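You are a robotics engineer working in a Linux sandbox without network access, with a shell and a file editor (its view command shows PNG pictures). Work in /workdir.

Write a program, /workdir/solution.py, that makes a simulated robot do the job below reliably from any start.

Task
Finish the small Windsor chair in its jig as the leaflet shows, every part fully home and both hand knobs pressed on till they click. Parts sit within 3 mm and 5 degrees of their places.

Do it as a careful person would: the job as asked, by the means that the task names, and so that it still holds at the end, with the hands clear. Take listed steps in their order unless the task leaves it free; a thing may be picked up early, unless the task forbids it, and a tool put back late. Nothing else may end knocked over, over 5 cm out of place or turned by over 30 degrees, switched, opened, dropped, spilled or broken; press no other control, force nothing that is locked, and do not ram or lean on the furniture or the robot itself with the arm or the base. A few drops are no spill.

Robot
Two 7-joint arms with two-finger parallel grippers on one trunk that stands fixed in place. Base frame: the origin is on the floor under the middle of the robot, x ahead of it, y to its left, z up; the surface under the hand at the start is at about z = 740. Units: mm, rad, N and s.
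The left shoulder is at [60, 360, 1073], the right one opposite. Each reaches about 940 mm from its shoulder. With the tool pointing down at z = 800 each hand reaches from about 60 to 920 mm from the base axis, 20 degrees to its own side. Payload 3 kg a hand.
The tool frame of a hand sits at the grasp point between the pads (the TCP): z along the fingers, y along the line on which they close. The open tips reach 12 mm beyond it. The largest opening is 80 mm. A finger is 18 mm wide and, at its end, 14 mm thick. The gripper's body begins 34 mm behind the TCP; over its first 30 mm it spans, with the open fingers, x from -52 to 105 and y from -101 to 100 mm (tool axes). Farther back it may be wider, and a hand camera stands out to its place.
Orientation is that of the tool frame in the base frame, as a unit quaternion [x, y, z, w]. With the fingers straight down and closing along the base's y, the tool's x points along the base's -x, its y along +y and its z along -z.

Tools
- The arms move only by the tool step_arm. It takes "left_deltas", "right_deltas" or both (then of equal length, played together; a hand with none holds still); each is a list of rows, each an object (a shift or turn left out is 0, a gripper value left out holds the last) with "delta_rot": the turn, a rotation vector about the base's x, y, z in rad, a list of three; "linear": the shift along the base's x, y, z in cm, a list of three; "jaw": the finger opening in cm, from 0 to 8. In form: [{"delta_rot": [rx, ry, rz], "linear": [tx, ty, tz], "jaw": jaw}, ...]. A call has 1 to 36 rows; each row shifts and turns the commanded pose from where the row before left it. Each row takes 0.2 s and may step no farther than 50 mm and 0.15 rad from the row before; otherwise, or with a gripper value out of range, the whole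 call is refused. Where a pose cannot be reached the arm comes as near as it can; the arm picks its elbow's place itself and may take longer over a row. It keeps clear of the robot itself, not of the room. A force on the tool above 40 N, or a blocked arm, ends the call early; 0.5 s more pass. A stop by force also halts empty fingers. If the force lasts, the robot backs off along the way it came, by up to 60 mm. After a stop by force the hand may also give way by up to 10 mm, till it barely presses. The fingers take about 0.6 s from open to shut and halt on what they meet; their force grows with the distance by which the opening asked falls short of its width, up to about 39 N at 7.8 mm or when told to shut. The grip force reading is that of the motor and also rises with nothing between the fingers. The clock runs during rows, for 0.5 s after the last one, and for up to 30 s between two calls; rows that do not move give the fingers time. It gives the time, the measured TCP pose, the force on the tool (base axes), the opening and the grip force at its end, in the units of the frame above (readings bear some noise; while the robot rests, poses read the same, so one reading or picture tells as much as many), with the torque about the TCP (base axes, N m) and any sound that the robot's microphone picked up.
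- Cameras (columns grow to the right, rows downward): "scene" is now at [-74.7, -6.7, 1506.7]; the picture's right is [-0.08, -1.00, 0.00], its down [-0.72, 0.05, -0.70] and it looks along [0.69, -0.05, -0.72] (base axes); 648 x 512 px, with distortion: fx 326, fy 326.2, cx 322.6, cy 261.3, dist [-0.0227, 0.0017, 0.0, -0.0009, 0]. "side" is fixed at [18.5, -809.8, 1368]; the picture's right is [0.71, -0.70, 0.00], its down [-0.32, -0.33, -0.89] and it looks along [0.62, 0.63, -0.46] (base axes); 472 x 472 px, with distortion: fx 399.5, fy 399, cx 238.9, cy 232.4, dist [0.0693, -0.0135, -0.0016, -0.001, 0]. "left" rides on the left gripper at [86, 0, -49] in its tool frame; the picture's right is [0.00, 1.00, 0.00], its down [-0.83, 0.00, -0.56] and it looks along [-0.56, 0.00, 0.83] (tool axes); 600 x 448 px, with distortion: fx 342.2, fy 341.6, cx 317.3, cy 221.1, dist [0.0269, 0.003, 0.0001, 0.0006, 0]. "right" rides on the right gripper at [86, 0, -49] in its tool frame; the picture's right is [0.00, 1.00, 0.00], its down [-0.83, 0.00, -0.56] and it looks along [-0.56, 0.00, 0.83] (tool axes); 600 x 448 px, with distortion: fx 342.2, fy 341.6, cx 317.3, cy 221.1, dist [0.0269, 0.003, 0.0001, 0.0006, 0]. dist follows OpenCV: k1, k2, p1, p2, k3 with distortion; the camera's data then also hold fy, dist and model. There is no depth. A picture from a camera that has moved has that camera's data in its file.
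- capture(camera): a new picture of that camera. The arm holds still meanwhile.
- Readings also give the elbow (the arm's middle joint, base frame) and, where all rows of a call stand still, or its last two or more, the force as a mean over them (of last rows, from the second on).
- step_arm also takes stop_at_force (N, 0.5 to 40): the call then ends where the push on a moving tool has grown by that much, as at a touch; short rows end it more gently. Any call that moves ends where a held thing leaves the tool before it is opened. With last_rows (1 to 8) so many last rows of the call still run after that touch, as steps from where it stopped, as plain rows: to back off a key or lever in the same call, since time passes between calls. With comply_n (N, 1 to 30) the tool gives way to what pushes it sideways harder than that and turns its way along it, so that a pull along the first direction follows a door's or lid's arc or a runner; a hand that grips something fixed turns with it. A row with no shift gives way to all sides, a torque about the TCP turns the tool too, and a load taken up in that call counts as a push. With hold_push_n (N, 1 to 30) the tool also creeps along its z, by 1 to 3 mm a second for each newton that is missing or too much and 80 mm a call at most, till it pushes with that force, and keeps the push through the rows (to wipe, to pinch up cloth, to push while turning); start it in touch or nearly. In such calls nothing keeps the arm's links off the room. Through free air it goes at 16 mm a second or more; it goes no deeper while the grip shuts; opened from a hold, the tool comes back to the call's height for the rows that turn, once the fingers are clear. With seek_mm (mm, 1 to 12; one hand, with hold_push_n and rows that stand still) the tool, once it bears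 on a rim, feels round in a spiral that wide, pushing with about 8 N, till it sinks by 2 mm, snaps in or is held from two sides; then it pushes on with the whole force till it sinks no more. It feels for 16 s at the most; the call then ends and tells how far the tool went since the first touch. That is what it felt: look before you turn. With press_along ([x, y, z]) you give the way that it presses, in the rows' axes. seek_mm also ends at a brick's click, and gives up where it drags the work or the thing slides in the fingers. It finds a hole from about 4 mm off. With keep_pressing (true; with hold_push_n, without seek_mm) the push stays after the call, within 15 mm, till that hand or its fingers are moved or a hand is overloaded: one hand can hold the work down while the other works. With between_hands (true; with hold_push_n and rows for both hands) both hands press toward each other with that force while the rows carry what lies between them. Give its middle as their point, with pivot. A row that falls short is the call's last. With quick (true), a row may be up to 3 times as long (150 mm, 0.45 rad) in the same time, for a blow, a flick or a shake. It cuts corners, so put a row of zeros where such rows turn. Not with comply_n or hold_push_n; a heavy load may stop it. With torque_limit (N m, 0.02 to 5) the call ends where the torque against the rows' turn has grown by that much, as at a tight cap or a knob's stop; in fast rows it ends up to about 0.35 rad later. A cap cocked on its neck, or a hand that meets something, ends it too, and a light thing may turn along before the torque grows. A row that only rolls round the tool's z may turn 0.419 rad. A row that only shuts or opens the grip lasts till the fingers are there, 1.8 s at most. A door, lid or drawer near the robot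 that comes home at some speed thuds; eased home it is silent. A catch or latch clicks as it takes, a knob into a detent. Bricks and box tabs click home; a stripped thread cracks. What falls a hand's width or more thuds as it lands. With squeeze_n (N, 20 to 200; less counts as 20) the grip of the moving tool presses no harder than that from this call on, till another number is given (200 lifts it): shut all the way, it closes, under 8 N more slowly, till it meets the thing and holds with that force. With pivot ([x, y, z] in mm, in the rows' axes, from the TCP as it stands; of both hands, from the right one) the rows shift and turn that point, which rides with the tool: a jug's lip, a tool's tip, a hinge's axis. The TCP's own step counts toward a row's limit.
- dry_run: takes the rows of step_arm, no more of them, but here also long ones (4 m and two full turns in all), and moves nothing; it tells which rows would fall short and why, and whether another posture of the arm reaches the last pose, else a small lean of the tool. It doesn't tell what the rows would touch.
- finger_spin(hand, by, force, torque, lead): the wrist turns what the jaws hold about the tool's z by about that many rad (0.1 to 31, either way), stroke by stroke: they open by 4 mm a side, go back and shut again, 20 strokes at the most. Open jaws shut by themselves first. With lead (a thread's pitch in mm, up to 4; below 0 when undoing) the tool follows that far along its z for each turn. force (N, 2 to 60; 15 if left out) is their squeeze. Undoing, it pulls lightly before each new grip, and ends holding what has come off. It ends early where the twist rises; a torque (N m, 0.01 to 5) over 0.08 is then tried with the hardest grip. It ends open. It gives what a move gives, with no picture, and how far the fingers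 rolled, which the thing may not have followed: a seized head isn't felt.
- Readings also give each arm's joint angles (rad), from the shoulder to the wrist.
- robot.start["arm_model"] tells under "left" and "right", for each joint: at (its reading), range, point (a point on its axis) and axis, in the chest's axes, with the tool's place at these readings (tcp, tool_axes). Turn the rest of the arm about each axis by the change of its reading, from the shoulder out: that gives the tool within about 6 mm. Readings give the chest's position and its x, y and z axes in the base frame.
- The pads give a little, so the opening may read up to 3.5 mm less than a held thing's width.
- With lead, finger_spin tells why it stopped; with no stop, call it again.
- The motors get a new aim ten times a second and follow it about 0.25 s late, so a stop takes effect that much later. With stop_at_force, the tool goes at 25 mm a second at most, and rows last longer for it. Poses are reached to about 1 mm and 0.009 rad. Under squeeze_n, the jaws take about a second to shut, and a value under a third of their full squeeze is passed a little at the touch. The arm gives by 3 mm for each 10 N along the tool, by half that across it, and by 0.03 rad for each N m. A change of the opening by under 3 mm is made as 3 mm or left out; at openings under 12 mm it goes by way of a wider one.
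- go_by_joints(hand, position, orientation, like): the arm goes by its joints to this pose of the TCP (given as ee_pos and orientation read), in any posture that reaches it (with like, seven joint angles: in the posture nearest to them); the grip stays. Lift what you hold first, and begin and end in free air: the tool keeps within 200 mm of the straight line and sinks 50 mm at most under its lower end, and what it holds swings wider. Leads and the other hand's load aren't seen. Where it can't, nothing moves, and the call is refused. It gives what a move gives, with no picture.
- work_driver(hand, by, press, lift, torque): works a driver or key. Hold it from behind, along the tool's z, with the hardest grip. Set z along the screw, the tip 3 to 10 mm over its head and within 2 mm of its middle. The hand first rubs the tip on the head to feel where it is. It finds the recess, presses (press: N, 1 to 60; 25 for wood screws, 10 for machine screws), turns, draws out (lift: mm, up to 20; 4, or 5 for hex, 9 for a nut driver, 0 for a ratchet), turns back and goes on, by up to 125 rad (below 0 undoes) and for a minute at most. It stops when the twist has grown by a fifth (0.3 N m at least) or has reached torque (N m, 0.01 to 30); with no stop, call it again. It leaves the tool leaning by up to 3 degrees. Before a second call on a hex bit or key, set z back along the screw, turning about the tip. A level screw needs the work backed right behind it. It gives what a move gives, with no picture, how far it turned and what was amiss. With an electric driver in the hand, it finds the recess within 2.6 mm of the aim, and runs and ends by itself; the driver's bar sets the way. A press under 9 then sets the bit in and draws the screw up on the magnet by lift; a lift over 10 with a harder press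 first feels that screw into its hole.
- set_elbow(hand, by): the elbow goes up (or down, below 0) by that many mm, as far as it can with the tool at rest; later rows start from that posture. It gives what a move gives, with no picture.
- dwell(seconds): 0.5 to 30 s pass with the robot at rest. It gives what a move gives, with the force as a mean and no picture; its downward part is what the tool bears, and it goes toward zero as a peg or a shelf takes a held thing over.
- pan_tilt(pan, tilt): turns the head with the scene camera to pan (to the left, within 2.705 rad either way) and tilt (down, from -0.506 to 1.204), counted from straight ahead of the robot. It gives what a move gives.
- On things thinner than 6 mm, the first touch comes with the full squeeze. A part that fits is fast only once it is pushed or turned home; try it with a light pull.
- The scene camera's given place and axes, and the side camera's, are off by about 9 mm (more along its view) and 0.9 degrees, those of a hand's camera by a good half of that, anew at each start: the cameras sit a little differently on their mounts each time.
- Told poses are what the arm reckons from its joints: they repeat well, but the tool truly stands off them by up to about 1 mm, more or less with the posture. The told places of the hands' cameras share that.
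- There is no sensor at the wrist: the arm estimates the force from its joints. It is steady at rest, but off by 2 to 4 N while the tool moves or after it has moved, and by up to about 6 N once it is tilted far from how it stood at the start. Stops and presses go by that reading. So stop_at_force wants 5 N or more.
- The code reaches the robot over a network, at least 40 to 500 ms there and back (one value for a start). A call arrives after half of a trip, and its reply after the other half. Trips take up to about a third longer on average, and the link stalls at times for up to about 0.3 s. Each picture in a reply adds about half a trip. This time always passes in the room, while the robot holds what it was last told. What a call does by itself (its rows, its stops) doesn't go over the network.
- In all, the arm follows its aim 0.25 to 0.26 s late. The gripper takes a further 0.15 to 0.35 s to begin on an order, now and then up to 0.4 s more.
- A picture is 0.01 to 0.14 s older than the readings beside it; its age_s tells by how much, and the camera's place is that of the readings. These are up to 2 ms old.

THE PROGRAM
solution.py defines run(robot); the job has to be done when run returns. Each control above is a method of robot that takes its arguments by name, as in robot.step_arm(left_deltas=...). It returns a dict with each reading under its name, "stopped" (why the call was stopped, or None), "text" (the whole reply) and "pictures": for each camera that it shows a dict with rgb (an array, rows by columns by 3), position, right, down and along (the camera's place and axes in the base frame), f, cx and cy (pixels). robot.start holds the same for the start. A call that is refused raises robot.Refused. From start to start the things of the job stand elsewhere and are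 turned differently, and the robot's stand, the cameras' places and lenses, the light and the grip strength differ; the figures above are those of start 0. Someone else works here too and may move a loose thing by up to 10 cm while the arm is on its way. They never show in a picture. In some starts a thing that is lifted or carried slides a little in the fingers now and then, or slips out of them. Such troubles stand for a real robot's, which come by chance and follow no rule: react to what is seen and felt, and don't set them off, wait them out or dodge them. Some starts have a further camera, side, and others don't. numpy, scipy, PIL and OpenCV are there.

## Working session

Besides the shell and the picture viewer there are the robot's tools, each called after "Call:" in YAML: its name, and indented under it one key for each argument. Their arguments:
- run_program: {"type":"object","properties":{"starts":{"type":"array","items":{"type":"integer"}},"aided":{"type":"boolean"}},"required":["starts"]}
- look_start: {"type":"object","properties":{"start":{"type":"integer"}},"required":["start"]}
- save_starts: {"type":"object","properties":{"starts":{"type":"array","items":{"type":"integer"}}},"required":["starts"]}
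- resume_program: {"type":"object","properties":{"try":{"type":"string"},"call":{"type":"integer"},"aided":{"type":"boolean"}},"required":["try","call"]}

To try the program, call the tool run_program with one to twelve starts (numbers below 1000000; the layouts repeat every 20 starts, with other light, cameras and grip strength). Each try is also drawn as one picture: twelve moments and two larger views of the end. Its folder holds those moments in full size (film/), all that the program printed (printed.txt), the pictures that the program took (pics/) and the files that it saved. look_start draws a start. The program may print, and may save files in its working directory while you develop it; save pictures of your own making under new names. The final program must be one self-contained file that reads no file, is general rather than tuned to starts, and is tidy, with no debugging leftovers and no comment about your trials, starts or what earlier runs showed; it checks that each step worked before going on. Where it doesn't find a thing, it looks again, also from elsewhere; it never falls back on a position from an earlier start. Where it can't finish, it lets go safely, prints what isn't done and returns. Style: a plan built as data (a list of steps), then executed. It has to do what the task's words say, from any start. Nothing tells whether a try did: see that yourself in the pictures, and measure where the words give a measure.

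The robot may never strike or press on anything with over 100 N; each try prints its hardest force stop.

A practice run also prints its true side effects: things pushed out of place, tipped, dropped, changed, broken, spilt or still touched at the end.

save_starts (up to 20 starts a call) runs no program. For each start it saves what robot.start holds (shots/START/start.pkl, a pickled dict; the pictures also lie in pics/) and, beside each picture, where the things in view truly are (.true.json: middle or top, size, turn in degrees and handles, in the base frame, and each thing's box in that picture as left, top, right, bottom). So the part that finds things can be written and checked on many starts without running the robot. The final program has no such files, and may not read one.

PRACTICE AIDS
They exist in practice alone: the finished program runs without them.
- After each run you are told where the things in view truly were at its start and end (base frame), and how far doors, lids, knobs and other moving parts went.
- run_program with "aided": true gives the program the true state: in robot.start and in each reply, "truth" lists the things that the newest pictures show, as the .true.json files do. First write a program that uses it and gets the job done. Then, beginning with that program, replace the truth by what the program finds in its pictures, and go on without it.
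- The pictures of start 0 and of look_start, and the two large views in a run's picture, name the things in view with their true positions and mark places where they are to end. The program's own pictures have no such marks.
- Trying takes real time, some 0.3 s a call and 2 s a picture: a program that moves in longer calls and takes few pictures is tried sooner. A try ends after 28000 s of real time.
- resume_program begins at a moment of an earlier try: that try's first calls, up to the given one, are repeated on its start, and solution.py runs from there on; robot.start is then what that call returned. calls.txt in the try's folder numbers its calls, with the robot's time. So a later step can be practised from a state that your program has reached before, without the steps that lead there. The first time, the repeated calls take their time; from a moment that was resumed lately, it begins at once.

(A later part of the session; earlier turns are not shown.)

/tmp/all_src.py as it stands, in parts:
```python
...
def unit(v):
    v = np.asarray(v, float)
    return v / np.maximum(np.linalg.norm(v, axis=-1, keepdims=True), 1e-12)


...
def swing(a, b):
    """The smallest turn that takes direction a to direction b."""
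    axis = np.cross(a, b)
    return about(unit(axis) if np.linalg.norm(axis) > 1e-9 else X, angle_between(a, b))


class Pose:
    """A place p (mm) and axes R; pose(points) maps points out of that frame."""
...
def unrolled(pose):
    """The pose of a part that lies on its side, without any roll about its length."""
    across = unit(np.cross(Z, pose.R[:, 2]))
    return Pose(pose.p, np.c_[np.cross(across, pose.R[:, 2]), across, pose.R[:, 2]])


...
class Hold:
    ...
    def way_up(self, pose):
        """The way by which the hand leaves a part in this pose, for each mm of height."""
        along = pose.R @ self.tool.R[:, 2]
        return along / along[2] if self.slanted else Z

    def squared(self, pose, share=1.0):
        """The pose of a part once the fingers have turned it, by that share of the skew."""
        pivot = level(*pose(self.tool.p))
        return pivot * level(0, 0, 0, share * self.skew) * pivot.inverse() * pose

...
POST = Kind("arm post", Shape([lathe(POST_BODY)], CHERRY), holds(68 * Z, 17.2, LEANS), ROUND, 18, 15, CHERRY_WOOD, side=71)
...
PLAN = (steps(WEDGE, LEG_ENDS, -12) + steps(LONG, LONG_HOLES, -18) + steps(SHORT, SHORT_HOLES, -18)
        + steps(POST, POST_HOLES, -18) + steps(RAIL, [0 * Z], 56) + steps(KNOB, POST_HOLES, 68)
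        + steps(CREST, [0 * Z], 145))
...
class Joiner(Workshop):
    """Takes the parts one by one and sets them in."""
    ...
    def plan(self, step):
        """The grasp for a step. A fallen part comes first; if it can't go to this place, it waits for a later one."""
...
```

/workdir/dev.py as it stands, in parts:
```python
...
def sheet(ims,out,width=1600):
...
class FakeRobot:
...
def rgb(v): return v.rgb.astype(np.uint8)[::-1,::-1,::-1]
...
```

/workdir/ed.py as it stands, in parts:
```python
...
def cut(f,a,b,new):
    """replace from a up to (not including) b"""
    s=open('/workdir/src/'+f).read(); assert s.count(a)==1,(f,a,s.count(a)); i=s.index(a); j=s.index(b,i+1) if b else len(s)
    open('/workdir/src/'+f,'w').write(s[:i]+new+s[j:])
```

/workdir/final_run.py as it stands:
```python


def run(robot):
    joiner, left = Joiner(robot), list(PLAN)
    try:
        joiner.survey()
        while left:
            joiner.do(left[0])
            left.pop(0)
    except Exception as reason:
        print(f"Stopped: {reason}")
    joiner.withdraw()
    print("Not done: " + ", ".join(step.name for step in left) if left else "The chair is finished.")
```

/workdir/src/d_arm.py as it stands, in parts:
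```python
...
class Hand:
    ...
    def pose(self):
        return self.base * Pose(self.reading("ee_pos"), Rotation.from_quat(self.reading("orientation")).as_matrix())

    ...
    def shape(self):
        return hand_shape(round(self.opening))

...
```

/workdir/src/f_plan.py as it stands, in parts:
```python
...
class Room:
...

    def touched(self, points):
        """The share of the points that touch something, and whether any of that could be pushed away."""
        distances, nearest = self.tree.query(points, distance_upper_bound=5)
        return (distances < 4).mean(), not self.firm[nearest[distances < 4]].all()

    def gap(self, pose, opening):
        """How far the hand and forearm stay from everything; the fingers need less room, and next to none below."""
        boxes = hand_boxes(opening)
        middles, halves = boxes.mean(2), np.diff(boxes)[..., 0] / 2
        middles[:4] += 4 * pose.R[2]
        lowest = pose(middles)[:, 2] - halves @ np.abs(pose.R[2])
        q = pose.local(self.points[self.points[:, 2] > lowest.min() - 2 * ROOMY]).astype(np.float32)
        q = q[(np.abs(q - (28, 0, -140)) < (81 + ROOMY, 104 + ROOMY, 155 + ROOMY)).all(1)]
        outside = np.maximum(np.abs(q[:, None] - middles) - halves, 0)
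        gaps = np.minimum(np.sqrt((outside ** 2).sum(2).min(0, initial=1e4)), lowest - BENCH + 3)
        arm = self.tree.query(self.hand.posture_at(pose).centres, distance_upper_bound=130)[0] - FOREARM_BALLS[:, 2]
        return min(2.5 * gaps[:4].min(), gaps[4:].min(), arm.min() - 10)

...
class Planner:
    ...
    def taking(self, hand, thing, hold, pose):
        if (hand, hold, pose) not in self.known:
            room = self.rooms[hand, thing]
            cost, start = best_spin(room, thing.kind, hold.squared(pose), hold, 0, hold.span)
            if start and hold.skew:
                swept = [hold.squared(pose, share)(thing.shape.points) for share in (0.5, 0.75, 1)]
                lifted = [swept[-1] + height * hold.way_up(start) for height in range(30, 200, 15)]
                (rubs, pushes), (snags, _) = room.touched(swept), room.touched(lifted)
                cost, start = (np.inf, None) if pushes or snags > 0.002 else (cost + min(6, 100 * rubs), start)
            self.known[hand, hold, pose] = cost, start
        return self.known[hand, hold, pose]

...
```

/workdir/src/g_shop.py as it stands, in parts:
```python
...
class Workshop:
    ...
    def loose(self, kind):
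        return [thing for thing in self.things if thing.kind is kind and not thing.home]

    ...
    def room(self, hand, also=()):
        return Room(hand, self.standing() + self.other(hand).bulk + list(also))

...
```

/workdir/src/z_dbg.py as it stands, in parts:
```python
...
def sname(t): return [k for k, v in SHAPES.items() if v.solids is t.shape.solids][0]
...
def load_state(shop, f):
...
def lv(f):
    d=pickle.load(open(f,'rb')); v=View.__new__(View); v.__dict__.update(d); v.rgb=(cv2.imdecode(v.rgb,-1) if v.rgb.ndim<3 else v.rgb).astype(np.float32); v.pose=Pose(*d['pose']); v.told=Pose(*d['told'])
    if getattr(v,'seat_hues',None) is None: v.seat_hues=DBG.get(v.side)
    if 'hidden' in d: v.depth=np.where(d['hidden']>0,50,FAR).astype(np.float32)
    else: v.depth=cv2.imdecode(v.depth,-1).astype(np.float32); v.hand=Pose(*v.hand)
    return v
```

```bash
cd /workdir && grep -n "== arm rail" runs/034_start291/log.txt | head; n=$(grep -n "== arm rail" runs/034_start291/log.txt | tail -1 | cut -d: -f1); sed -n "$n,+40p" runs/034_start291/log.txt | cut -c1-230; cat x8.py
```

```text
363:[797 1791s cpu853] == arm rail right cost 2.43 tilt 0 [ 0. 88. 11.] az -30 180 
378:[843 1881s cpu881] == arm rail right cost 2.96 tilt 0 [38.78 85.   14.5 ] az -18 165 
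[843 1881s cpu881] == arm rail right cost 2.96 tilt 0 [38.78 85.   14.5 ] az -18 165 
[849 1888s cpu882] before grip 0.94 [ 0.78  0.02 -0.3 ] p849
[853 1896s cpu882] gripped right [  31.37 -306.06 -115.12] F [2.5 0.2 0.3] T [-0.14  0.35 -0.04] open 21.10
[854 1898s cpu882] lifted right [  30.67 -305.76  -75.52] F [ 0.7  2.2 -2.2] T [-0.34  0.13 -0.13] open 21.10
[859 1910s cpu883]   anchor 0.27 [-0.14 -0.17  0.07] p858
[859 1910s cpu883]   anchor 0.60 [0.57 0.31 0.44] p859
[859 1910s cpu885] in hand 0.93 [  1.6  -0.9 186.8] yaw 0.1 lean [0.5 0. ] moved [-0.04  0.09  0.56  0.19  0.25 -0.02] [0.94, 0.96, 0.89]
[865 1922s cpu885]   ! right step_arm [ 38.91  85.95 125.79] F [1.  0.6 1.4] open 21.10 ["stopped in row 17 (right hand): FORCE"]
[865 1922s cpu885] lowered 55.46 [1.  0.6 1.4]
[866 1928s cpu885] pushed 15 {} 54.58 [ 0.4  1.5 14.3] 21.10
[867 1935s cpu885] pushed 28 {} 53.99 [-0.6 -0.5 27.2] 21.10
[871 1939s cpu885]   anchor 0.87 [ 1.38  0.07 -0.87] p870
[871 1939s cpu885]   anchor 0.44 [0.25 0.17 0.13] p871
[871 1939s cpu885] set 0.77 [-0.7 -0.  56. ] yaw 0.3 lean [-0.3 -0.1] off [-0.66 -0.01  0.04] [0.84, 0.69]
[871 1939s cpu885] STATE 16
[873 1943s cpu886]   ! right step_arm [-57.95  51.9  140.99] F [1.6 2.6 0.3] open 79.90 ['stops so far: 1, the hardest at 56 N', 'stopped in row 8 (right hand): the force on the tool passed its limit at 56 N (the readings are from
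[873 1943s cpu886]   barred right the right hand was stopped in row 8 (right hand): the force on the tool passed its limit at 56 N (the readings are from after the stop); the commanded pose is now the measured one [-167.66  -77.46
[873 1943s cpu886] RETRY hand knob 1 of 2 the right hand was stopped in row 8 (right hand): the force on the tool passed its limit at 56 N (the readings are from after the stop); the commanded pose is now the measured one
[873 1943s cpu886] STATE retry
[875 1948s cpu886]   ! right step_arm [-165.65  -81.25   47.58] F [ 0.2  2.6 -0.4] open 79.80 ['stops so far: 1, the hardest at 56 N']
[876 1949s cpu886]   ! right step_arm [-168.05  -80.65  -42.22] F [0.5 0.7 1.3] open 79.80 ['stops so far: 1, the hardest at 56 N']
[879 1952s cpu886]   ! right step_arm [-166.15  -82.55  -42.02] F [ 2.2  1.4 -1.1] open 79.80 ['stops so far: 1, the hardest at 56 N']
[880 1952s cpu886] inspect hand knob 0.84 [-161.8  -78.6 -135. ] yaw 0.8 lean [ 0. -0.] [-0.04 -0.08  0.  ] ['p877', 'p880']
[880 1952s cpu886] == hand knob 1 of 2 right cost 0.26 tilt 0 [ 0.  0. 14.] az 31 10 
[882 1955s cpu886]   ! right step_arm [-161.46  -78.04  -81.32] F [0.2 2.5 1.2] open 35.20 ['stops so far: 1, the hardest at 56 N']
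[884 1958s cpu886]   ! left step_arm [-49.71  78.99 213.33] F [1.7 1.2 0.5] open 80.00 ['stops so far: 1, the hardest at 56 N']
[886 1958s cpu886] before grip 0.79 [-0.04 -0.18 -0.06] p886
[888 1961s cpu886]   ! right step_arm [-161.46  -78.44 -100.42] F [ 2.5  1.8 -0.5] open 35.20 ['stops so far: 1, the hardest at 56 N']
[889 1964s cpu886]   ! right step_arm [-161.95  -78.94 -121.62] F [1.6 2.4 2. ] open 35.20 ['stops so far: 1, the hardest at 56 N']
[890 1964s cpu886] before grip 0.81 [ 0.49  0.19 -0.56] p890
[891 1966s cpu886]   ! right step_arm [-161.95  -78.84 -121.42] F [1.6 2.4 1.9] open 19.80 ['stops so far: 1, the hardest at 56 N']
[891 1966s cpu886] gripped right [-161.95  -78.84 -121.42] F [1.6 2.4 1.9] T [-0.23  0.21 -0.03] open 19.80
[892 1968s cpu886]   ! right step_arm [-161.66  -78.94  -81.22] F [ 1.8  1.6 -3. ] open 19.80 ['stops so far: 1, the hardest at 56 N']
[892 1968s cpu886] lifted right [-161.66  -78.94  -81.22] F [ 1.8  1.6 -3. ] T [-0.2   0.33 -0.19] open 19.80
[894 1972s cpu887]   ! right step_arm [-19.74 -87.94 106.78] F [-1.   0.8 -0.3] open 19.80 ['stops so far: 1, the hardest at 56 N']
[896 1972s cpu887]   anchor 0.61 [0.89 0.51 0.64] p895
[896 1972s cpu887]   anchor 0.34 [ 0.35  0.11 -0.09] p896
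[896 1972s cpu887] in hand 0.99 [-19.9 -89.   92.6] yaw 10.1 lean [-0.   0.3] moved [-0.47 -1.06 -0.64 -0.16  0.03  0.  ] [0.99, 0.0, 0.0]
[897 1975s cpu887]   ! right step_arm [-20.04 -86.94 106.78] F [-0.9  0.1  0.2] open 19.80 ['stops so far: 1, the hardest at 56 N']
[899 1981s cpu887]   ! right step_arm [-19.34 -86.54  89.58] F [ 0.6 -1.   0.5] open 19.80 ['stops so far: 1, the hardest at 56 N', "stopped in row 23 (right hand): FORCE"]
[899 1981s cpu887] lowered 7.36 [ 0.6 -1.   0.5]
import traceback
_play=Hand.play; DROP=dict(on=False,rng=None,left=0)
def play(self,rows,**o):
    if self.load and DROP['on'] and not o and len(rows)>2:
        k=DROP['left']; DROP['left']-=len(rows)
        if k<len(rows)-1:
            DROP['on']=False; rows=[dict(r) for r in rows[:k+3]]; rows[k]['jaw']=(self.opening+12)/10
            self.call('step_arm',**{self.side+'_deltas':rows+[{'jaw':0}]}); note('DROPPED',self.load.thing.kind.name,self.pose.p)
            return _play(self,[{}])
    return _play(self,rows,**o)
Hand.play=play
def doom(robot):
    if DROP['rng'] is None: DROP['rng']=np.random.default_rng(int(abs(robot.start['pictures']['scene']['rgb'].astype(int).sum())))
    DROP['on']=True; DROP['left']=int(DROP['rng'].integers(1,22))

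def run(robot):
    shop=DBG['shop']=Joiner(robot)
    shop.survey(); save_state(shop,0); doom(robot); DROP['on']=False; rng=DROP['rng']
    doomed={int(rng.integers(a,b)) for a,b in [(0,4),(4,9),(9,13),(13,15),(15,16),(16,18),(18,19)]}
    for k,step in enumerate(PLAN):
        if not shop.loose(step.kind): continue
        if k in doomed: doom(robot)
        try:
            shop.do(step); save_state(shop,k+1)
            if k in doomed: print('OK','(no drop)'*DROP['on'])
            DROP['on']=False
        except Exception as e:
            print('FAIL',step.name,e); note('TROUBLE',traceback.format_exc()[-500:]); save_state(shop,99)
            DROP['on']=False; shop.withdraw()
            shop.things=[t for t in shop.things if not (t.lost and not t.home)]
            for t in shop.things:
                if t.fallen and not t.home: t.kind=None
            if step.kind is RAIL: break
    shop.withdraw()
```

```bash
cd /workdir && cat > t.py <<'E'
from dev import *
d='runs/034_start291/'
sheet([rgb(lv(d+p+'.pkl')) for p in ('p858','p859','p870','p871','p877','p895')],'v/a.png',1800)
E
python t.py; sed -n 363,378p runs/034_start291/log.txt | cut -c1-200
```

```text
[797 1791s cpu853] == arm rail right cost 2.43 tilt 0 [ 0. 88. 11.] az -30 180 
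[803 1800s cpu853] before grip 0.89 [ 0.77 -0.07 -0.28] p803
[807 1807s cpu853] before grip 0.95 [ 0.36 -0.41 -0.16] p807
[808 1809s cpu853] gripped right [  71.98 -376.5  -121.93] F [0.3 2.6 3.1] T [-0.27  0.09 -0.15] open 20.80
[809 1811s cpu853] lifted right [  71.58 -377.3   -82.83] F [ 0.8  2.7 -2.8] T [-0.34  0.22 -0.19] open 20.80
[811 1818s cpu855]   ! right step_arm [  27.05 -286.97  140.78] F [ 1.3  1.1 -0.9] open 0.00 ['heard: thud']
[811 1818s cpu855] DROPPED arm rail [  27.05 -286.97  140.78]
[812 1819s cpu855] RETRY arm rail the arm rail slipped out of the fingers
[812 1819s cpu855] STATE retry
[815 1824s cpu855]   elbow left 57.05 [ 0.13 -0.53 -0.3   2.37 -0.15  1.28 -0.09] [-2.34 12.16  0.07]
[816 1826s cpu855]   elbow left 57.23 [ 0.13 -0.53 -0.3   2.37 -0.15  1.28 -0.09] [-2.24 12.16  0.07]
[825 1836s cpu867] TRUTH [([36.1, -220.6, -126.0], 87.0, 2)]
[825 1836s cpu867] FALLEN? 0.85 [  36.84 -221.84 -127.51] [  73.8 -223.8 -133.4] yaw 177.3 lean [-0.   1.9] ['p819', 'p822', 'p825']
[834 1858s cpu880] FALLEN close 0.82 [  37.06 -221.17 -126.76] [  74.  -223.1 -132.8] yaw 177.3 lean [0.1 1.8] ['p828', 'p831', 'p834']
[843 1881s cpu880] inspect arm rail 0.77 [  74.2 -223.3 -132.7] yaw 177.3 lean [0.1 1.8] [ 0.16 -0.14  0.09] ['p837', 'p840', 'p843']
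[843 1881s cpu881] == arm rail right cost 2.96 tilt 0 [38.78 85.   14.5 ] az -18 165 
```

View /workdir/v/a.png

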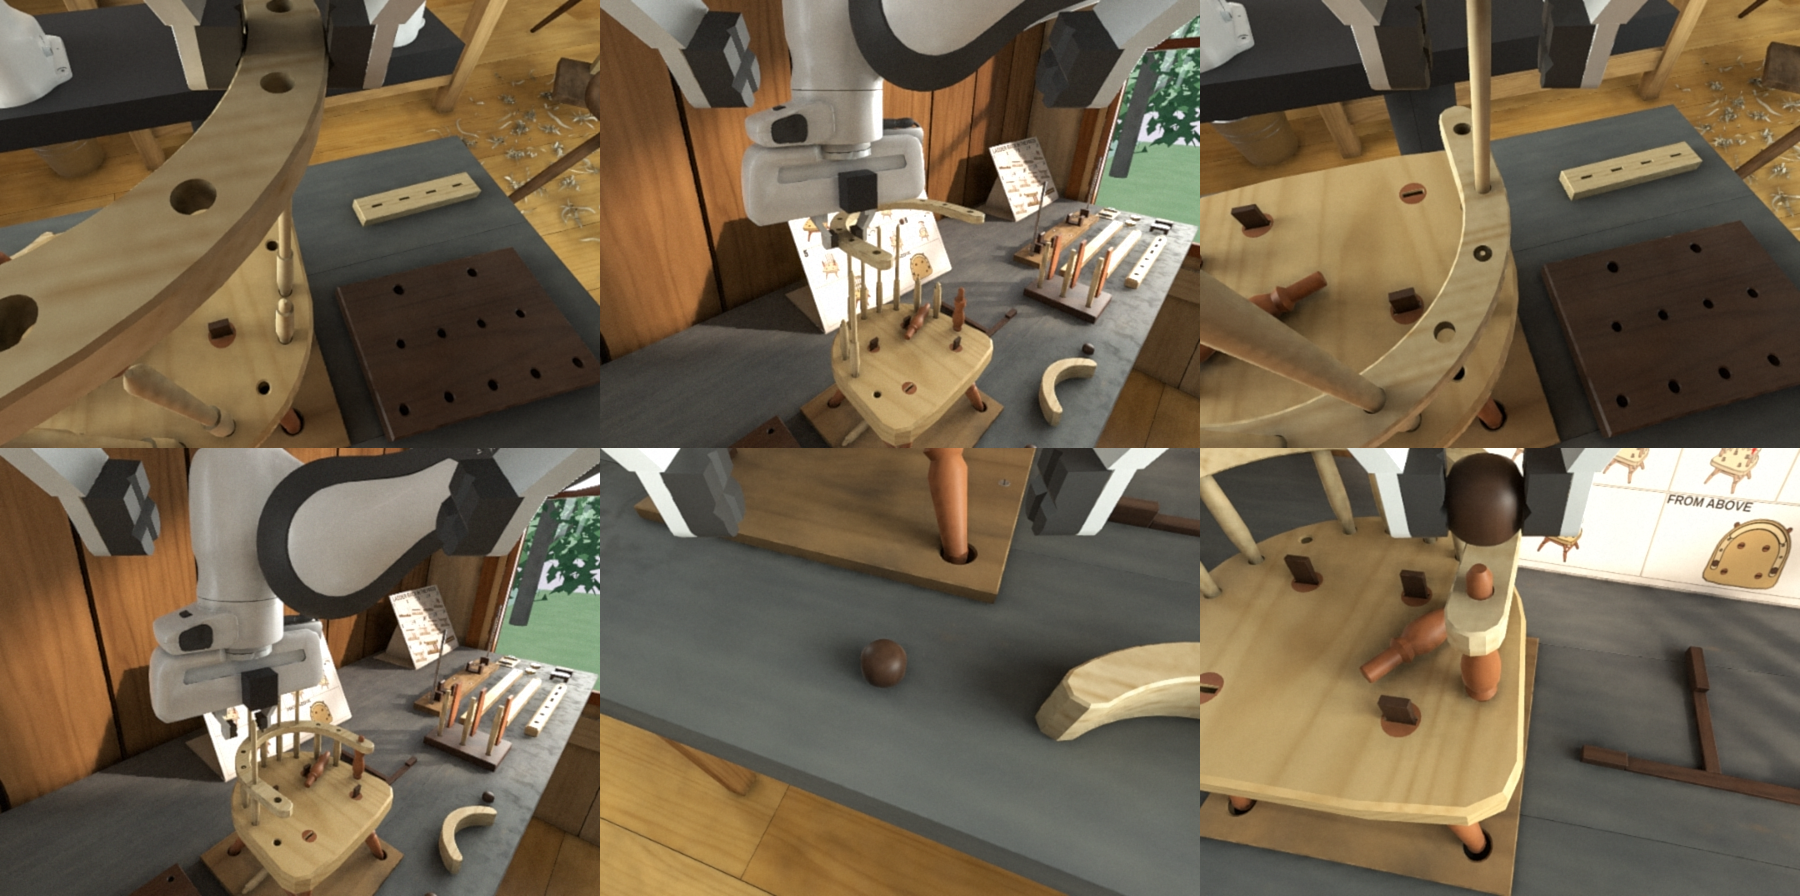

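```bash
cd /workdir && cat plan_all.py; grep -n "RELAY\|TRUTH\|DROPPED" runs/034_start288/log.txt | cut -c1-200 | head -20
```

```text
from dev import *
import glob,sys
for d in sys.argv[1:]:
    sh=Joiner(FakeRobot()); sh.want_earlier=False
    S=sorted(glob.glob('runs/'+d+'/state*.pkl')); load_state(sh,S[0]); out=[]
    for k,step in enumerate(PLAN):
        for _ in range(3):
            try: g=sh.plan(step)
            except Hopeless: out.append('%s NONE'%step.name); g=None; break
            h=g.hand; fl=[]
            for pose in (g.start*g.hold.tool,(g.start*g.hold.tool).shifted(60*Z),g.goal*g.hold.tool):
                P=h.posture_at(pose); line=P.wrist-h.shoulder; fl.append(h.sign*P.flat@unit((-line[1],line[0],0)))
            if max(fl)>0.5 or g.cost>4 or not g.final: out.append('%s%d %s c%.1f fl%s%s'%(step.kind.name[:4],k,h.side[0],g.cost,np.round(fl,1),'' if g.final else ' RELAY'))
            g.thing.pose=g.goal; g.thing.holder=None
            if g.final: g.thing.home=True; break
        if g is None: break
    print(d[-3:],'; '.join(out),flush=True)
32:[113 126s cpu14] DROPPED wedge [-104.64  132.39   59.4 ]
40:[135 150s cpu21] TRUTH [([-160.3, 324.2, -115.9], -93.0, 0), ([-162.3, 284.2, -115.9], -93.0, 0), ([-165.3, 244.2, -115.9], -93.0, 0)]
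44:[158 197s cpu37] == wedge 1 of 4 right cost 11.26 tilt 99 [-12.17   0.    15.19] az -5 120 RELAY [-176.1  109.5 -134.1] yaw 120.0 lean [-28.6  49.5]
169:[402 558s cpu73] DROPPED long spindle [ 34.29 380.36 188.4 ]
175:[422 582s cpu85] TRUTH [([89.6, 390.3, -112.9], -105.0, 103), ([51.7, 351.3, -39.9], -83.0, 0), ([57.7, 306.3, -39.9], -83.0, 0), ([98.9, -30.7, 71.0], 160.0, 0), ([83.9, -56.7, 71.0], -72.0, 0)]
179:[444 622s cpu120] == long spindle 3 of 5 left cost 7.65 tilt 66 [-9.74  0.   89.83] az -8 -60 RELAY [  97.4  348.3 -128.2] yaw 120.0 lean [ 28.6 -49.6]
315:[718 1080s cpu180] DROPPED arm post [-47.37 274.63  75.  ]
319:[736 1102s cpu194] TRUTH [([-130.3, 306.2, -125.9], 179.0, 91), ([-20.1, -87.8, 29.1], -100.0, 0)]
323:[756 1153s cpu220] == arm post 2 of 2 right cost 17.52 tilt 79 [-4.37  0.    9.94] az 40 90 RELAY [-185.1 -127.7 -125.3] yaw 90.0 lean [ -0.  -57.3]
359:[847 1324s cpu276] DROPPED arm rail [  78.59 -249.52  192.17]
362:[859 1336s cpu287] TRUTH [([22.0, -253.7, -121.0], 115.0, 4)]
366:[877 1378s cpu308] == arm rail right cost 5.00 tilt 15 [38.78 85.   14.5 ] az 10 165 RELAY [  87.8 -300.  -135. ] yaw 0.0 lean [0. 0.]
391:[957 1497s cpu315] DROPPED hand knob [-175.5   -16.18    9.32]
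394:[969 1511s cpu324] TRUTH []
432:[1058 1644s cpu347] == crest rail right cost 9.38 tilt 30 [87.19 51.73 18.  ] az 39 -24 RELAY [-186.7 -369.3 -135. ] yaw 30.0 lean [0. 0.]
437:[1075 1669s cpu347] DROPPED crest rail [-156.08 -343.76  -28.47]
440:[1087 1682s cpu352] TRUTH [([-111.9, -410.8, -120.0], 3.0, 0)]
445:[1136 1747s cpu380] TRUTH [([-111.9, -410.8, -120.0], 3.0, 0)]
```

```bash
cd /workdir && cat drops.py | head -60; sed -n 315,335p runs/034_start288/log.txt | cut -c1-220
```

```text
import re,glob,sys
rows=[]
for d in sorted(glob.glob('runs/%s_start*'%sys.argv[1])):
    L=open(d+'/log.txt').read().split('\n')
    idx=[i for i,l in enumerate(L) if 'DROPPED' in l]
    for a,b in zip(idx,idx[1:]+[len(L)]):
        kind=re.search(r'DROPPED ([a-z ]+) \[(.*)\]',L[a]); seg=L[a:b]
        tr=[l for l in seg if 'TRUTH' in l]; t=''
        if tr:
            T=eval(tr[0].split('TRUTH ')[1]); 
            T=[x for x in T if abs(x[2])>3 or kind.group(1) in('arm rail','hand knob','crest rail')]
            t=' '.join('%s y%d t%d'%([round(v) for v in x[0]],x[1],x[2]) for x in T)
        tb=[i for i,l in enumerate(seg) if 'TROUBLE' in l]; err=''
        if tb: err=[l for l in seg[tb[0]:] if 'Hopeless: ' in l][:1]; err=err[0][-42:] if err else '?'
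        rows.append((kind.group(1),d[-3:],L[a].split()[0][1:],[round(float(v)) for v in kind.group(2).split()],t,sum('RETRY' in l for l in seg),err))
for r in sorted(rows): print(*r)
[718 1080s cpu180] DROPPED arm post [-47.37 274.63  75.  ]
[719 1080s cpu180] RETRY arm post 2 of 2 the arm post slipped out of the fingers
[719 1080s cpu180] STATE retry
[727 1089s cpu184] in slot? 0.04 [  36.7  392.3 -129. ] yaw 4.0 lean [0. 0.] [55. 90.  6.] ['p724', 'p727']
[736 1102s cpu194] TRUTH [([-130.3, 306.2, -125.9], 179.0, 91), ([-20.1, -87.8, 29.1], -100.0, 0)]
[736 1102s cpu194] FALLEN? 0.76 [-130.07  306.11 -127.96] [-125.9  353.4 -125.8] yaw 115.5 lean [ -5.1 -57. ] ['p730', 'p733', 'p736']
[745 1118s cpu205] FALLEN close 0.93 [-130.18  306.15 -125.95] [-126.2  353.5 -125.3] yaw 85.2 lean [ -4.8 -57.1] ['p739', 'p742', 'p745']
[754 1135s cpu206] inspect arm post 0.93 [-126.2  353.4 -125.3] yaw 85.2 lean [ -4.8 -57.1] [ 0.   -0.05  0.  ] ['p748', 'p751', 'p754']
[756 1153s cpu220] == arm post 2 of 2 right cost 17.52 tilt 79 [-4.37  0.    9.94] az 40 90 RELAY [-185.1 -127.7 -125.3] yaw 90.0 lean [ -0.  -57.3]
[759 1160s cpu220]   elbow right -74.32 [ 1.    1.01  0.2   1.29 -0.4   0.69  0.68] [ 9.44 -2.58  1.46]
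[763 1165s cpu221] before grip 0.78 [0.16 1.03 0.07] p763
[770 1175s cpu221]   ! right step_arm [-127.4   344.26 -119.8 ] F [1.5 0.1 0.2] open 8.60 ['heard: thud']
[770 1175s cpu221] gripped right [-127.4   344.26 -119.8 ] F [1.5 0.1 0.2] T [-0.15  0.06  0.11] open 8.60
[771 1177s cpu221] lifted right [-126.99  344.16  -80.4 ] F [-1.  -0.9  1.1] T [-0.01 -0.23 -0.07] open 8.60
[775 1185s cpu222]   elbow right -59.54 [-0.02  0.25  0.81  2.84  0.93 -0.04 -1.74] [ -9.23 -25.81  -5.23]
[776 1186s cpu222]   elbow right -59.51 [-0.02  0.25  0.81  2.84  0.93 -0.04 -1.74] [ -9.27 -25.89  -5.14]
[777 1190s cpu222] put down -1.17 [-1.7 -0.2  5. ]
[790 1206s cpu225] inspect arm post 0.87 [-184.3 -135.8 -125.3] yaw 89.3 lean [ -0.7 -57.3] [ 0.73 -8.16 -0.  ] ['p784', 'p787', 'p790']
[793 1241s cpu268]   elbow right -91.55 [ 0.15 -0.53 -0.31  2.37 -0.17  1.29 -0.08] [ -2.16 -12.73  -0.1 ]
[794 1242s cpu268]   elbow right -60.13 [ 0.15 -0.53 -0.32  2.37 -0.17  1.29 -0.08] [ -2.   -12.95  -0.23]
[794 1242s cpu268] == arm post 2 of 2 left cost 5.00 tilt 56 [-6.55  0.   70.91] az -91 -90 
```

```bash
cd /workdir && cat > t.py <<'E'
from dev import *
sh=Joiner(FakeRobot()); sh.want_earlier=False; load_state(sh,'runs/034_start288/state719.pkl')
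t=[t for t in sh.loose(POST)][0]; t.lost=False; t.fallen=t.measured=True; t.holder=None
t.pose=unrolled(Pose((-126.2,353.4,-125.3),swing(Z,unit(np.array([np.radians(-4.8),np.radians(-57.1),-0.02])))))
print([ (sname(x),x.pose.p,round(x.pose.yaw)) for x in sh.things if sname(x) in('BLOCK','RACK')])
t0=time.time()
try:
    g=sh.plan(PLAN[14]); print(g.hand.side,g.cost,g.hold.skew,g.hold.slanted,g.hold.tool.p,g.final,sname(g.thing))
except Hopeless as e: print(e)
print(time.time()-t0)
E
python t.py
```

```text
[('BLOCK', array([-163.88,  264.01, -135.  ]), 177), ('RACK', array([   3.08,  299.06, -135.  ]), 7)]
[719 0s cpu61] in the way []
neither hand can take the arm post to its place
61.15691256523132
```

```bash
cd /workdir && cp t.py t3.py && cat > t.py <<'E'
from ed import *
cut('f_plan.py','    def touched(self, points):','    def gap(self','''    def touching(self, points):
        """The share of the points that touch something."""
        return (self.tree.query(points, distance_upper_bound=5)[0] < 4).mean()

    def yields_to(self, points):
        """Whether the points touch something that is light enough to be pushed away."""
        distances, nearest = self.tree.query(points, distance_upper_bound=5)
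        return not self.firm[nearest[distances < 4]].all()

''')
cut('f_plan.py','                swept = [hold.squared','            self.known[hand, hold, pose] = cost, start','''                swept = np.array([hold.squared(pose, share)(thing.shape.points) for share in (0.25, 0.5, 0.75, 1)])
                lifted = [swept[-1] + height * hold.way_up(start) for height in range(30, 200, 15)]
                shoves = room.yields_to(swept[np.linalg.norm(swept - swept[-1], axis=2) > 20])
                cost += min(6, 100 * room.touching(swept[1:]))
                if shoves or room.touching(lifted) > 0.002:
                    cost, start = np.inf, None
''')
E
python t.py; python t3.py
```

```text
[('BLOCK', array([-163.88,  264.01, -135.  ]), 177), ('RACK', array([   3.08,  299.06, -135.  ]), 7)]
[719 0s cpu60] in the way []
neither hand can take the arm post to its place
59.74899888038635
```

```bash
cd /workdir && cat final.py && python final.py && wc -l solution.py && awk 'length>130' solution.py | wc -l && awk 'length>120' solution.py | wc -l && awk '{ if (length>125) print FNR": "length": "$0}' solution.py
```

```text
import glob,re
out=[]
for l in (''.join(open(f).read() for f in sorted(glob.glob('/workdir/src/[a-y]_*.py')))+open('/workdir/final_run.py').read()).split('\n'):
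    if l.endswith('#D'): continue
    if '#R ' in l: l=l[l.index('#R ')+3:]
    out.append(l.rstrip())
s='\n'.join(out); open('/workdir/solution.py','w').write(s); compile(s,'solution.py','exec')
print(len(out),'lines; longest',max(map(len,out)))
import ast,collections
T=ast.parse(s); use=collections.Counter(re.findall(r'[A-Za-z_]\w*',s))
print('once:',[n for n in {getattr(n,'name',None) or getattr(n,'id',None) for n in ast.walk(T) if isinstance(n,(ast.FunctionDef,ast.ClassDef,ast.alias)) or isinstance(n,ast.Name) and isinstance(n.ctx,ast.Store)} if use[n]==1])
print('dbg:',[w for w in ('note','st','ps','keep','case','counted','short','DBG','pickle','save_state') if re.search(r'\b'+w+r'\(',s)])
2160 lines; longest 153
once: ['__call__', '__mul__', '__post_init__', 'run', 'numpy']
dbg: []
2159 solution.py
9
43
328: 127:     """A hold on a part that rests on its side, so far ahead of the fingers' middle, with their tips just down to the bench."""
373: 139:         return [side_hold(self.shape, rest, along, azimuth, tilt, 1 + cost + (tilt / 45) ** 2 + slanted, ahead, skew=skew, slanted=slanted)
390: 128:              holds(29 * Z, 14, (0,)) + holds(30 * Z, 14, (-20, -10, 10, 20), cost=0.3) + holds(31 * Z, 14, (-30, 30), cost=0.6),
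668: 132:     """The direction in which a tint falls off over a level grid, and its full slope, as means of the views that show each place."""
836: 133:         """For each link, from the shoulder out: what takes its points in the arm's model to where they are at these joint angles."""
877: 132:                    (raised + 0.1) / 0.6, 0.98 * rolled_over, straight * (1 + rolled_over), (330 - self.base.local(pose.p)[0]) / 110)
978: 128:         """Goes to a pose by the joints, in a posture like the given one; gives the reply, or None if the robot found no way."""
985: 132:         """Goes to the place of rest by the joints, in stages if need be, so that the arm is straight again; this needs free air."""
1032: 136:     """The seat's pose as one picture gives it, and how well the leg ends show there; the camera may sit nearer or farther than told."""
1044: 128:     """From several pictures of the four leg ends: how the camera sits on its mount and where the robot stands, if they tell."""
1071: 126:     """Something on the bench. Parts have a kind, and a holder and a slot in it while they belong in the rack or the block."""
1251: 153:             self.known[hand, hold, pose, stroke] = best_spin(self.rooms[hand, thing], thing.kind, pose, replace(hold, slanted=False), stroke, hold.width)
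1336: 127:     """Of (bonus, pose, freedom) guesses, the one that fits best: its score, its pose, how well it shows and in which shape."""
1337: 130:     return max(((share + bonus, pose, share, shape) for (bonus, guess, freedom), reach, shape in product(guesses, (5, 11), shapes)
1535: 126:                 for score, place in search(shape.rest_stencil(rest, floor), views, area, yaws, count=4, earlier=self.earlier):
1544: 126:         """The likeliest place of a rack or block, judged by how well its parts show there too, and by how it stood before."""
1546: 130:             return np.mean([fit(kind.shape, pose * slot, views, FLAT, 3)[1] for kind, slot in contents[::1 + len(contents) // 5]])
1662: 132:         """Goes to the likeliest places in turn, till the part shows there from close by; the wider the search, the less clearly."""
1668: 128:             if match < 0.36 or best[0] > 0.68 or len(tried) == 3 or any(np.linalg.norm(middle - other) < 40 for other in tried):
1699: 129:         """Poses in which a part may be laid on the bench, well away from the shunned things, as (cost, pose), the best first."""
1704: 132:         for rest in (level(0, 0, BENCH, yaw) * rest for rest in thing.kind.rests if rest.lies or thing.kind.stands and rest.lean < 1
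1752: 128:         for drop, ahead, tip in product(drops, either_way(1, 2, 3, 4), tips)], views) for drops in SLIDES if drops[0] < deepest]
1773: 130:             cost, grasp = min((cost, grasp), self.planner([first]).relay(first, self.free_spots(first), home), key=lambda f: f[0])
1909: 128:         seat, share = fit(DISCS, Pose(), [view.behind(hidden_by, 4).behind([(t.shape, t.pose) for t in self.things if t.home])],
```

```bash
cd /workdir && for f in src/[a-y]_*.py final_run.py; do awk -v f=$(basename $f) '{l=$0; if (l ~ /#D$/) next; i=index(l,"#R "); if (i>0) l=substr(l,i+3); if (length(l)>120) print f":"FNR": "$0}' $f; done
```

```text
b_kit.py:103:     """A way to grip a part: the tool's pose in the part's frame, the width there, and how much worse it is than the best."""
b_kit.py:139:     """A hold on a part that rests on its side, so far ahead of the fingers' middle, with their tips just down to the bench."""
b_kit.py:183:                     for along in np.linspace(10, length - 8, 1 + round(length / 30)) for skew in either_way(15, 30, 45, 60)]
b_kit.py:184:         return [side_hold(self.shape, rest, along, azimuth, tilt, 1 + cost + (tilt / 45) ** 2 + slanted, ahead, skew=skew, slanted=slanted)
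b_kit.py:201:              holds(29 * Z, 14, (0,)) + holds(30 * Z, 14, (-20, -10, 10, 20), cost=0.3) + holds(31 * Z, 14, (-30, 30), cost=0.6),
b_kit.py:207: POST = Kind("arm post", Shape([lathe(POST_BODY)], CHERRY), holds(68 * Z, 17.2, LEANS), ROUND, 18, 15, CHERRY_WOOD, side=71)
b_kit.py:216:             holds(14 * Z, 21, (0,)) + holds(15.5 * Z, 21, (-15, 15), cost=1) + holds((-3, 0, 16), 21, (21, 26), cost=1.5)
c_vision.py:170:             fall = sum(normals[:, k, None] * view.sample(ndimage.gaussian_filter(view.rgb, (blur, blur, 0), order), pixels)
c_vision.py:198:     """How well, from 0 to 1, the inside of a part's silhouette has the colour of its wood, which pales in bright light."""
c_vision.py:212:     stencil holds (polygon, tint) pairs, area is (x from, x to, y from, y to); what the earlier views show doesn't count."""
c_vision.py:252:     """The direction in which a tint falls off over a level grid, and its full slope, as means of the views that show each place."""
d_arm.py:25:                             [(-10, 10), (w + 6, w + 26), (-34, -12)], [(-10, 10), (-w - 26, -w - 6), (-34, -12)]], BODY])
d_arm.py:151:         """For each link, from the shoulder out: what takes its points in the arm's model to where they are at these joint angles."""
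d_arm.py:192:                    (raised + 0.1) / 0.6, 0.98 * rolled_over, straight * (1 + rolled_over), (330 - self.base.local(pose.p)[0]) / 110)
d_arm.py:290:         """Goes straight up; a wrist that is bent backward gets room by a turn of the fingers toward the forearm's line."""
d_arm.py:297:         """Goes to a pose by the joints, in a posture like the given one; gives the reply, or None if the robot found no way."""
d_arm.py:304:         """Goes to the place of rest by the joints, in stages if need be, so that the arm is straight again; this needs free air."""
e_cal.py:4:     """The seat's pose as one picture gives it, and how well the leg ends show there; the camera may sit nearer or farther than told."""
e_cal.py:16:     """From several pictures of the four leg ends: how the camera sits on its mount and where the robot stands, if they tell."""
f_plan.py:11:     """Something on the bench. Parts have a kind, and a holder and a slot in it while they belong in the rack or the block."""
f_plan.py:110:         lines = [target + unit(eye - target) * np.arange(25, np.linalg.norm(eye - target), 5)[:, None] for target in targets]
f_plan.py:191:             self.known[hand, hold, pose, stroke] = best_spin(self.rooms[hand, thing], thing.kind, pose, replace(hold, slanted=False), stroke, hold.width)
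f_plan.py:230:         """The cost and the best grasp for moving a part to a spot from where it is then taken home, or else toward one."""
g_shop.py:35:     """Of (bonus, pose, freedom) guesses, the one that fits best: its score, its pose, how well it shows and in which shape."""
g_shop.py:36:     return max(((share + bonus, pose, share, shape) for (bonus, guess, freedom), reach, shape in product(guesses, (5, 11), shapes)
g_shop.py:164:         return [view.behind([t for t in self.standing(*without) if t[0] is not UNEXPLORED], ahead=ahead) for view in views]
g_shop.py:167:         """Likewise for a fallen part, whose outline still counts where it seems to dip a little into what it lies on."""
g_shop.py:226:         """How far to believe a match: the place must be free, in sight, of the part's colour and not have matched before."""
g_shop.py:240:                 for score, place in search(shape.rest_stencil(rest, floor), views, area, yaws, count=4, earlier=self.earlier):
g_shop.py:249:         """The likeliest place of a rack or block, judged by how well its parts show there too, and by how it stood before."""
g_shop.py:251:             return np.mean([fit(kind.shape, pose * slot, views, FLAT, 3)[1] for kind, slot in contents[::1 + len(contents) // 5]])
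g_shop.py:255:         return max(((0.4 * match + 0.6 * filled(pose) - 0.3 * bool(before and abs(wrap(pose.yaw - before.yaw)) > 90), pose)
g_shop.py:336:         """Yields ever more views, with the area that they cover: first of a thing's last place, then of the whole bench."""
g_shop.py:371:         """Goes to the likeliest places in turn, till the part shows there from close by; the wider the search, the less clearly."""
g_shop.py:378:             if match < 0.36 or best[0] > 0.68 or len(tried) == 3 or any(np.linalg.norm(middle - other) < 40 for other in tried):
g_shop.py:412:         """Poses in which a part may be laid on the bench, well away from the shunned things, as (cost, pose), the best first."""
g_shop.py:417:         for rest in (level(0, 0, BENCH, yaw) * rest for rest in thing.kind.rests if rest.lies or thing.kind.stands and rest.lean < 1
h_job.py:40:         for drop, ahead, tip in product(drops, either_way(1, 2, 3, 4), tips)], views) for drops in SLIDES if drops[0] < deepest]
h_job.py:61:             cost, grasp = min((cost, grasp), self.planner([first]).relay(first, self.free_spots(first), home), key=lambda f: f[0])
h_job.py:120:         """Looks at the part under the fingers; gives how far it stands from where it was measured, or None if it is gone."""
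h_job.py:189:         sight = Room(watcher, self.standing(grasp.thing) + [(hand_shape(round(grasp.hold.width)), hover * grasp.hold.tool)])
h_job.py:203:         seat, share = fit(DISCS, Pose(), [view.behind(hidden_by, 4).behind([(t.shape, t.pose) for t in self.things if t.home])],
h_job.py:386:         options = [(cost + hold.cost + effort(taker, [tool]) + 6 * max(0, tool.R[2, 2]) + 3 * tool.R[2, 0], (hold, spot))
```

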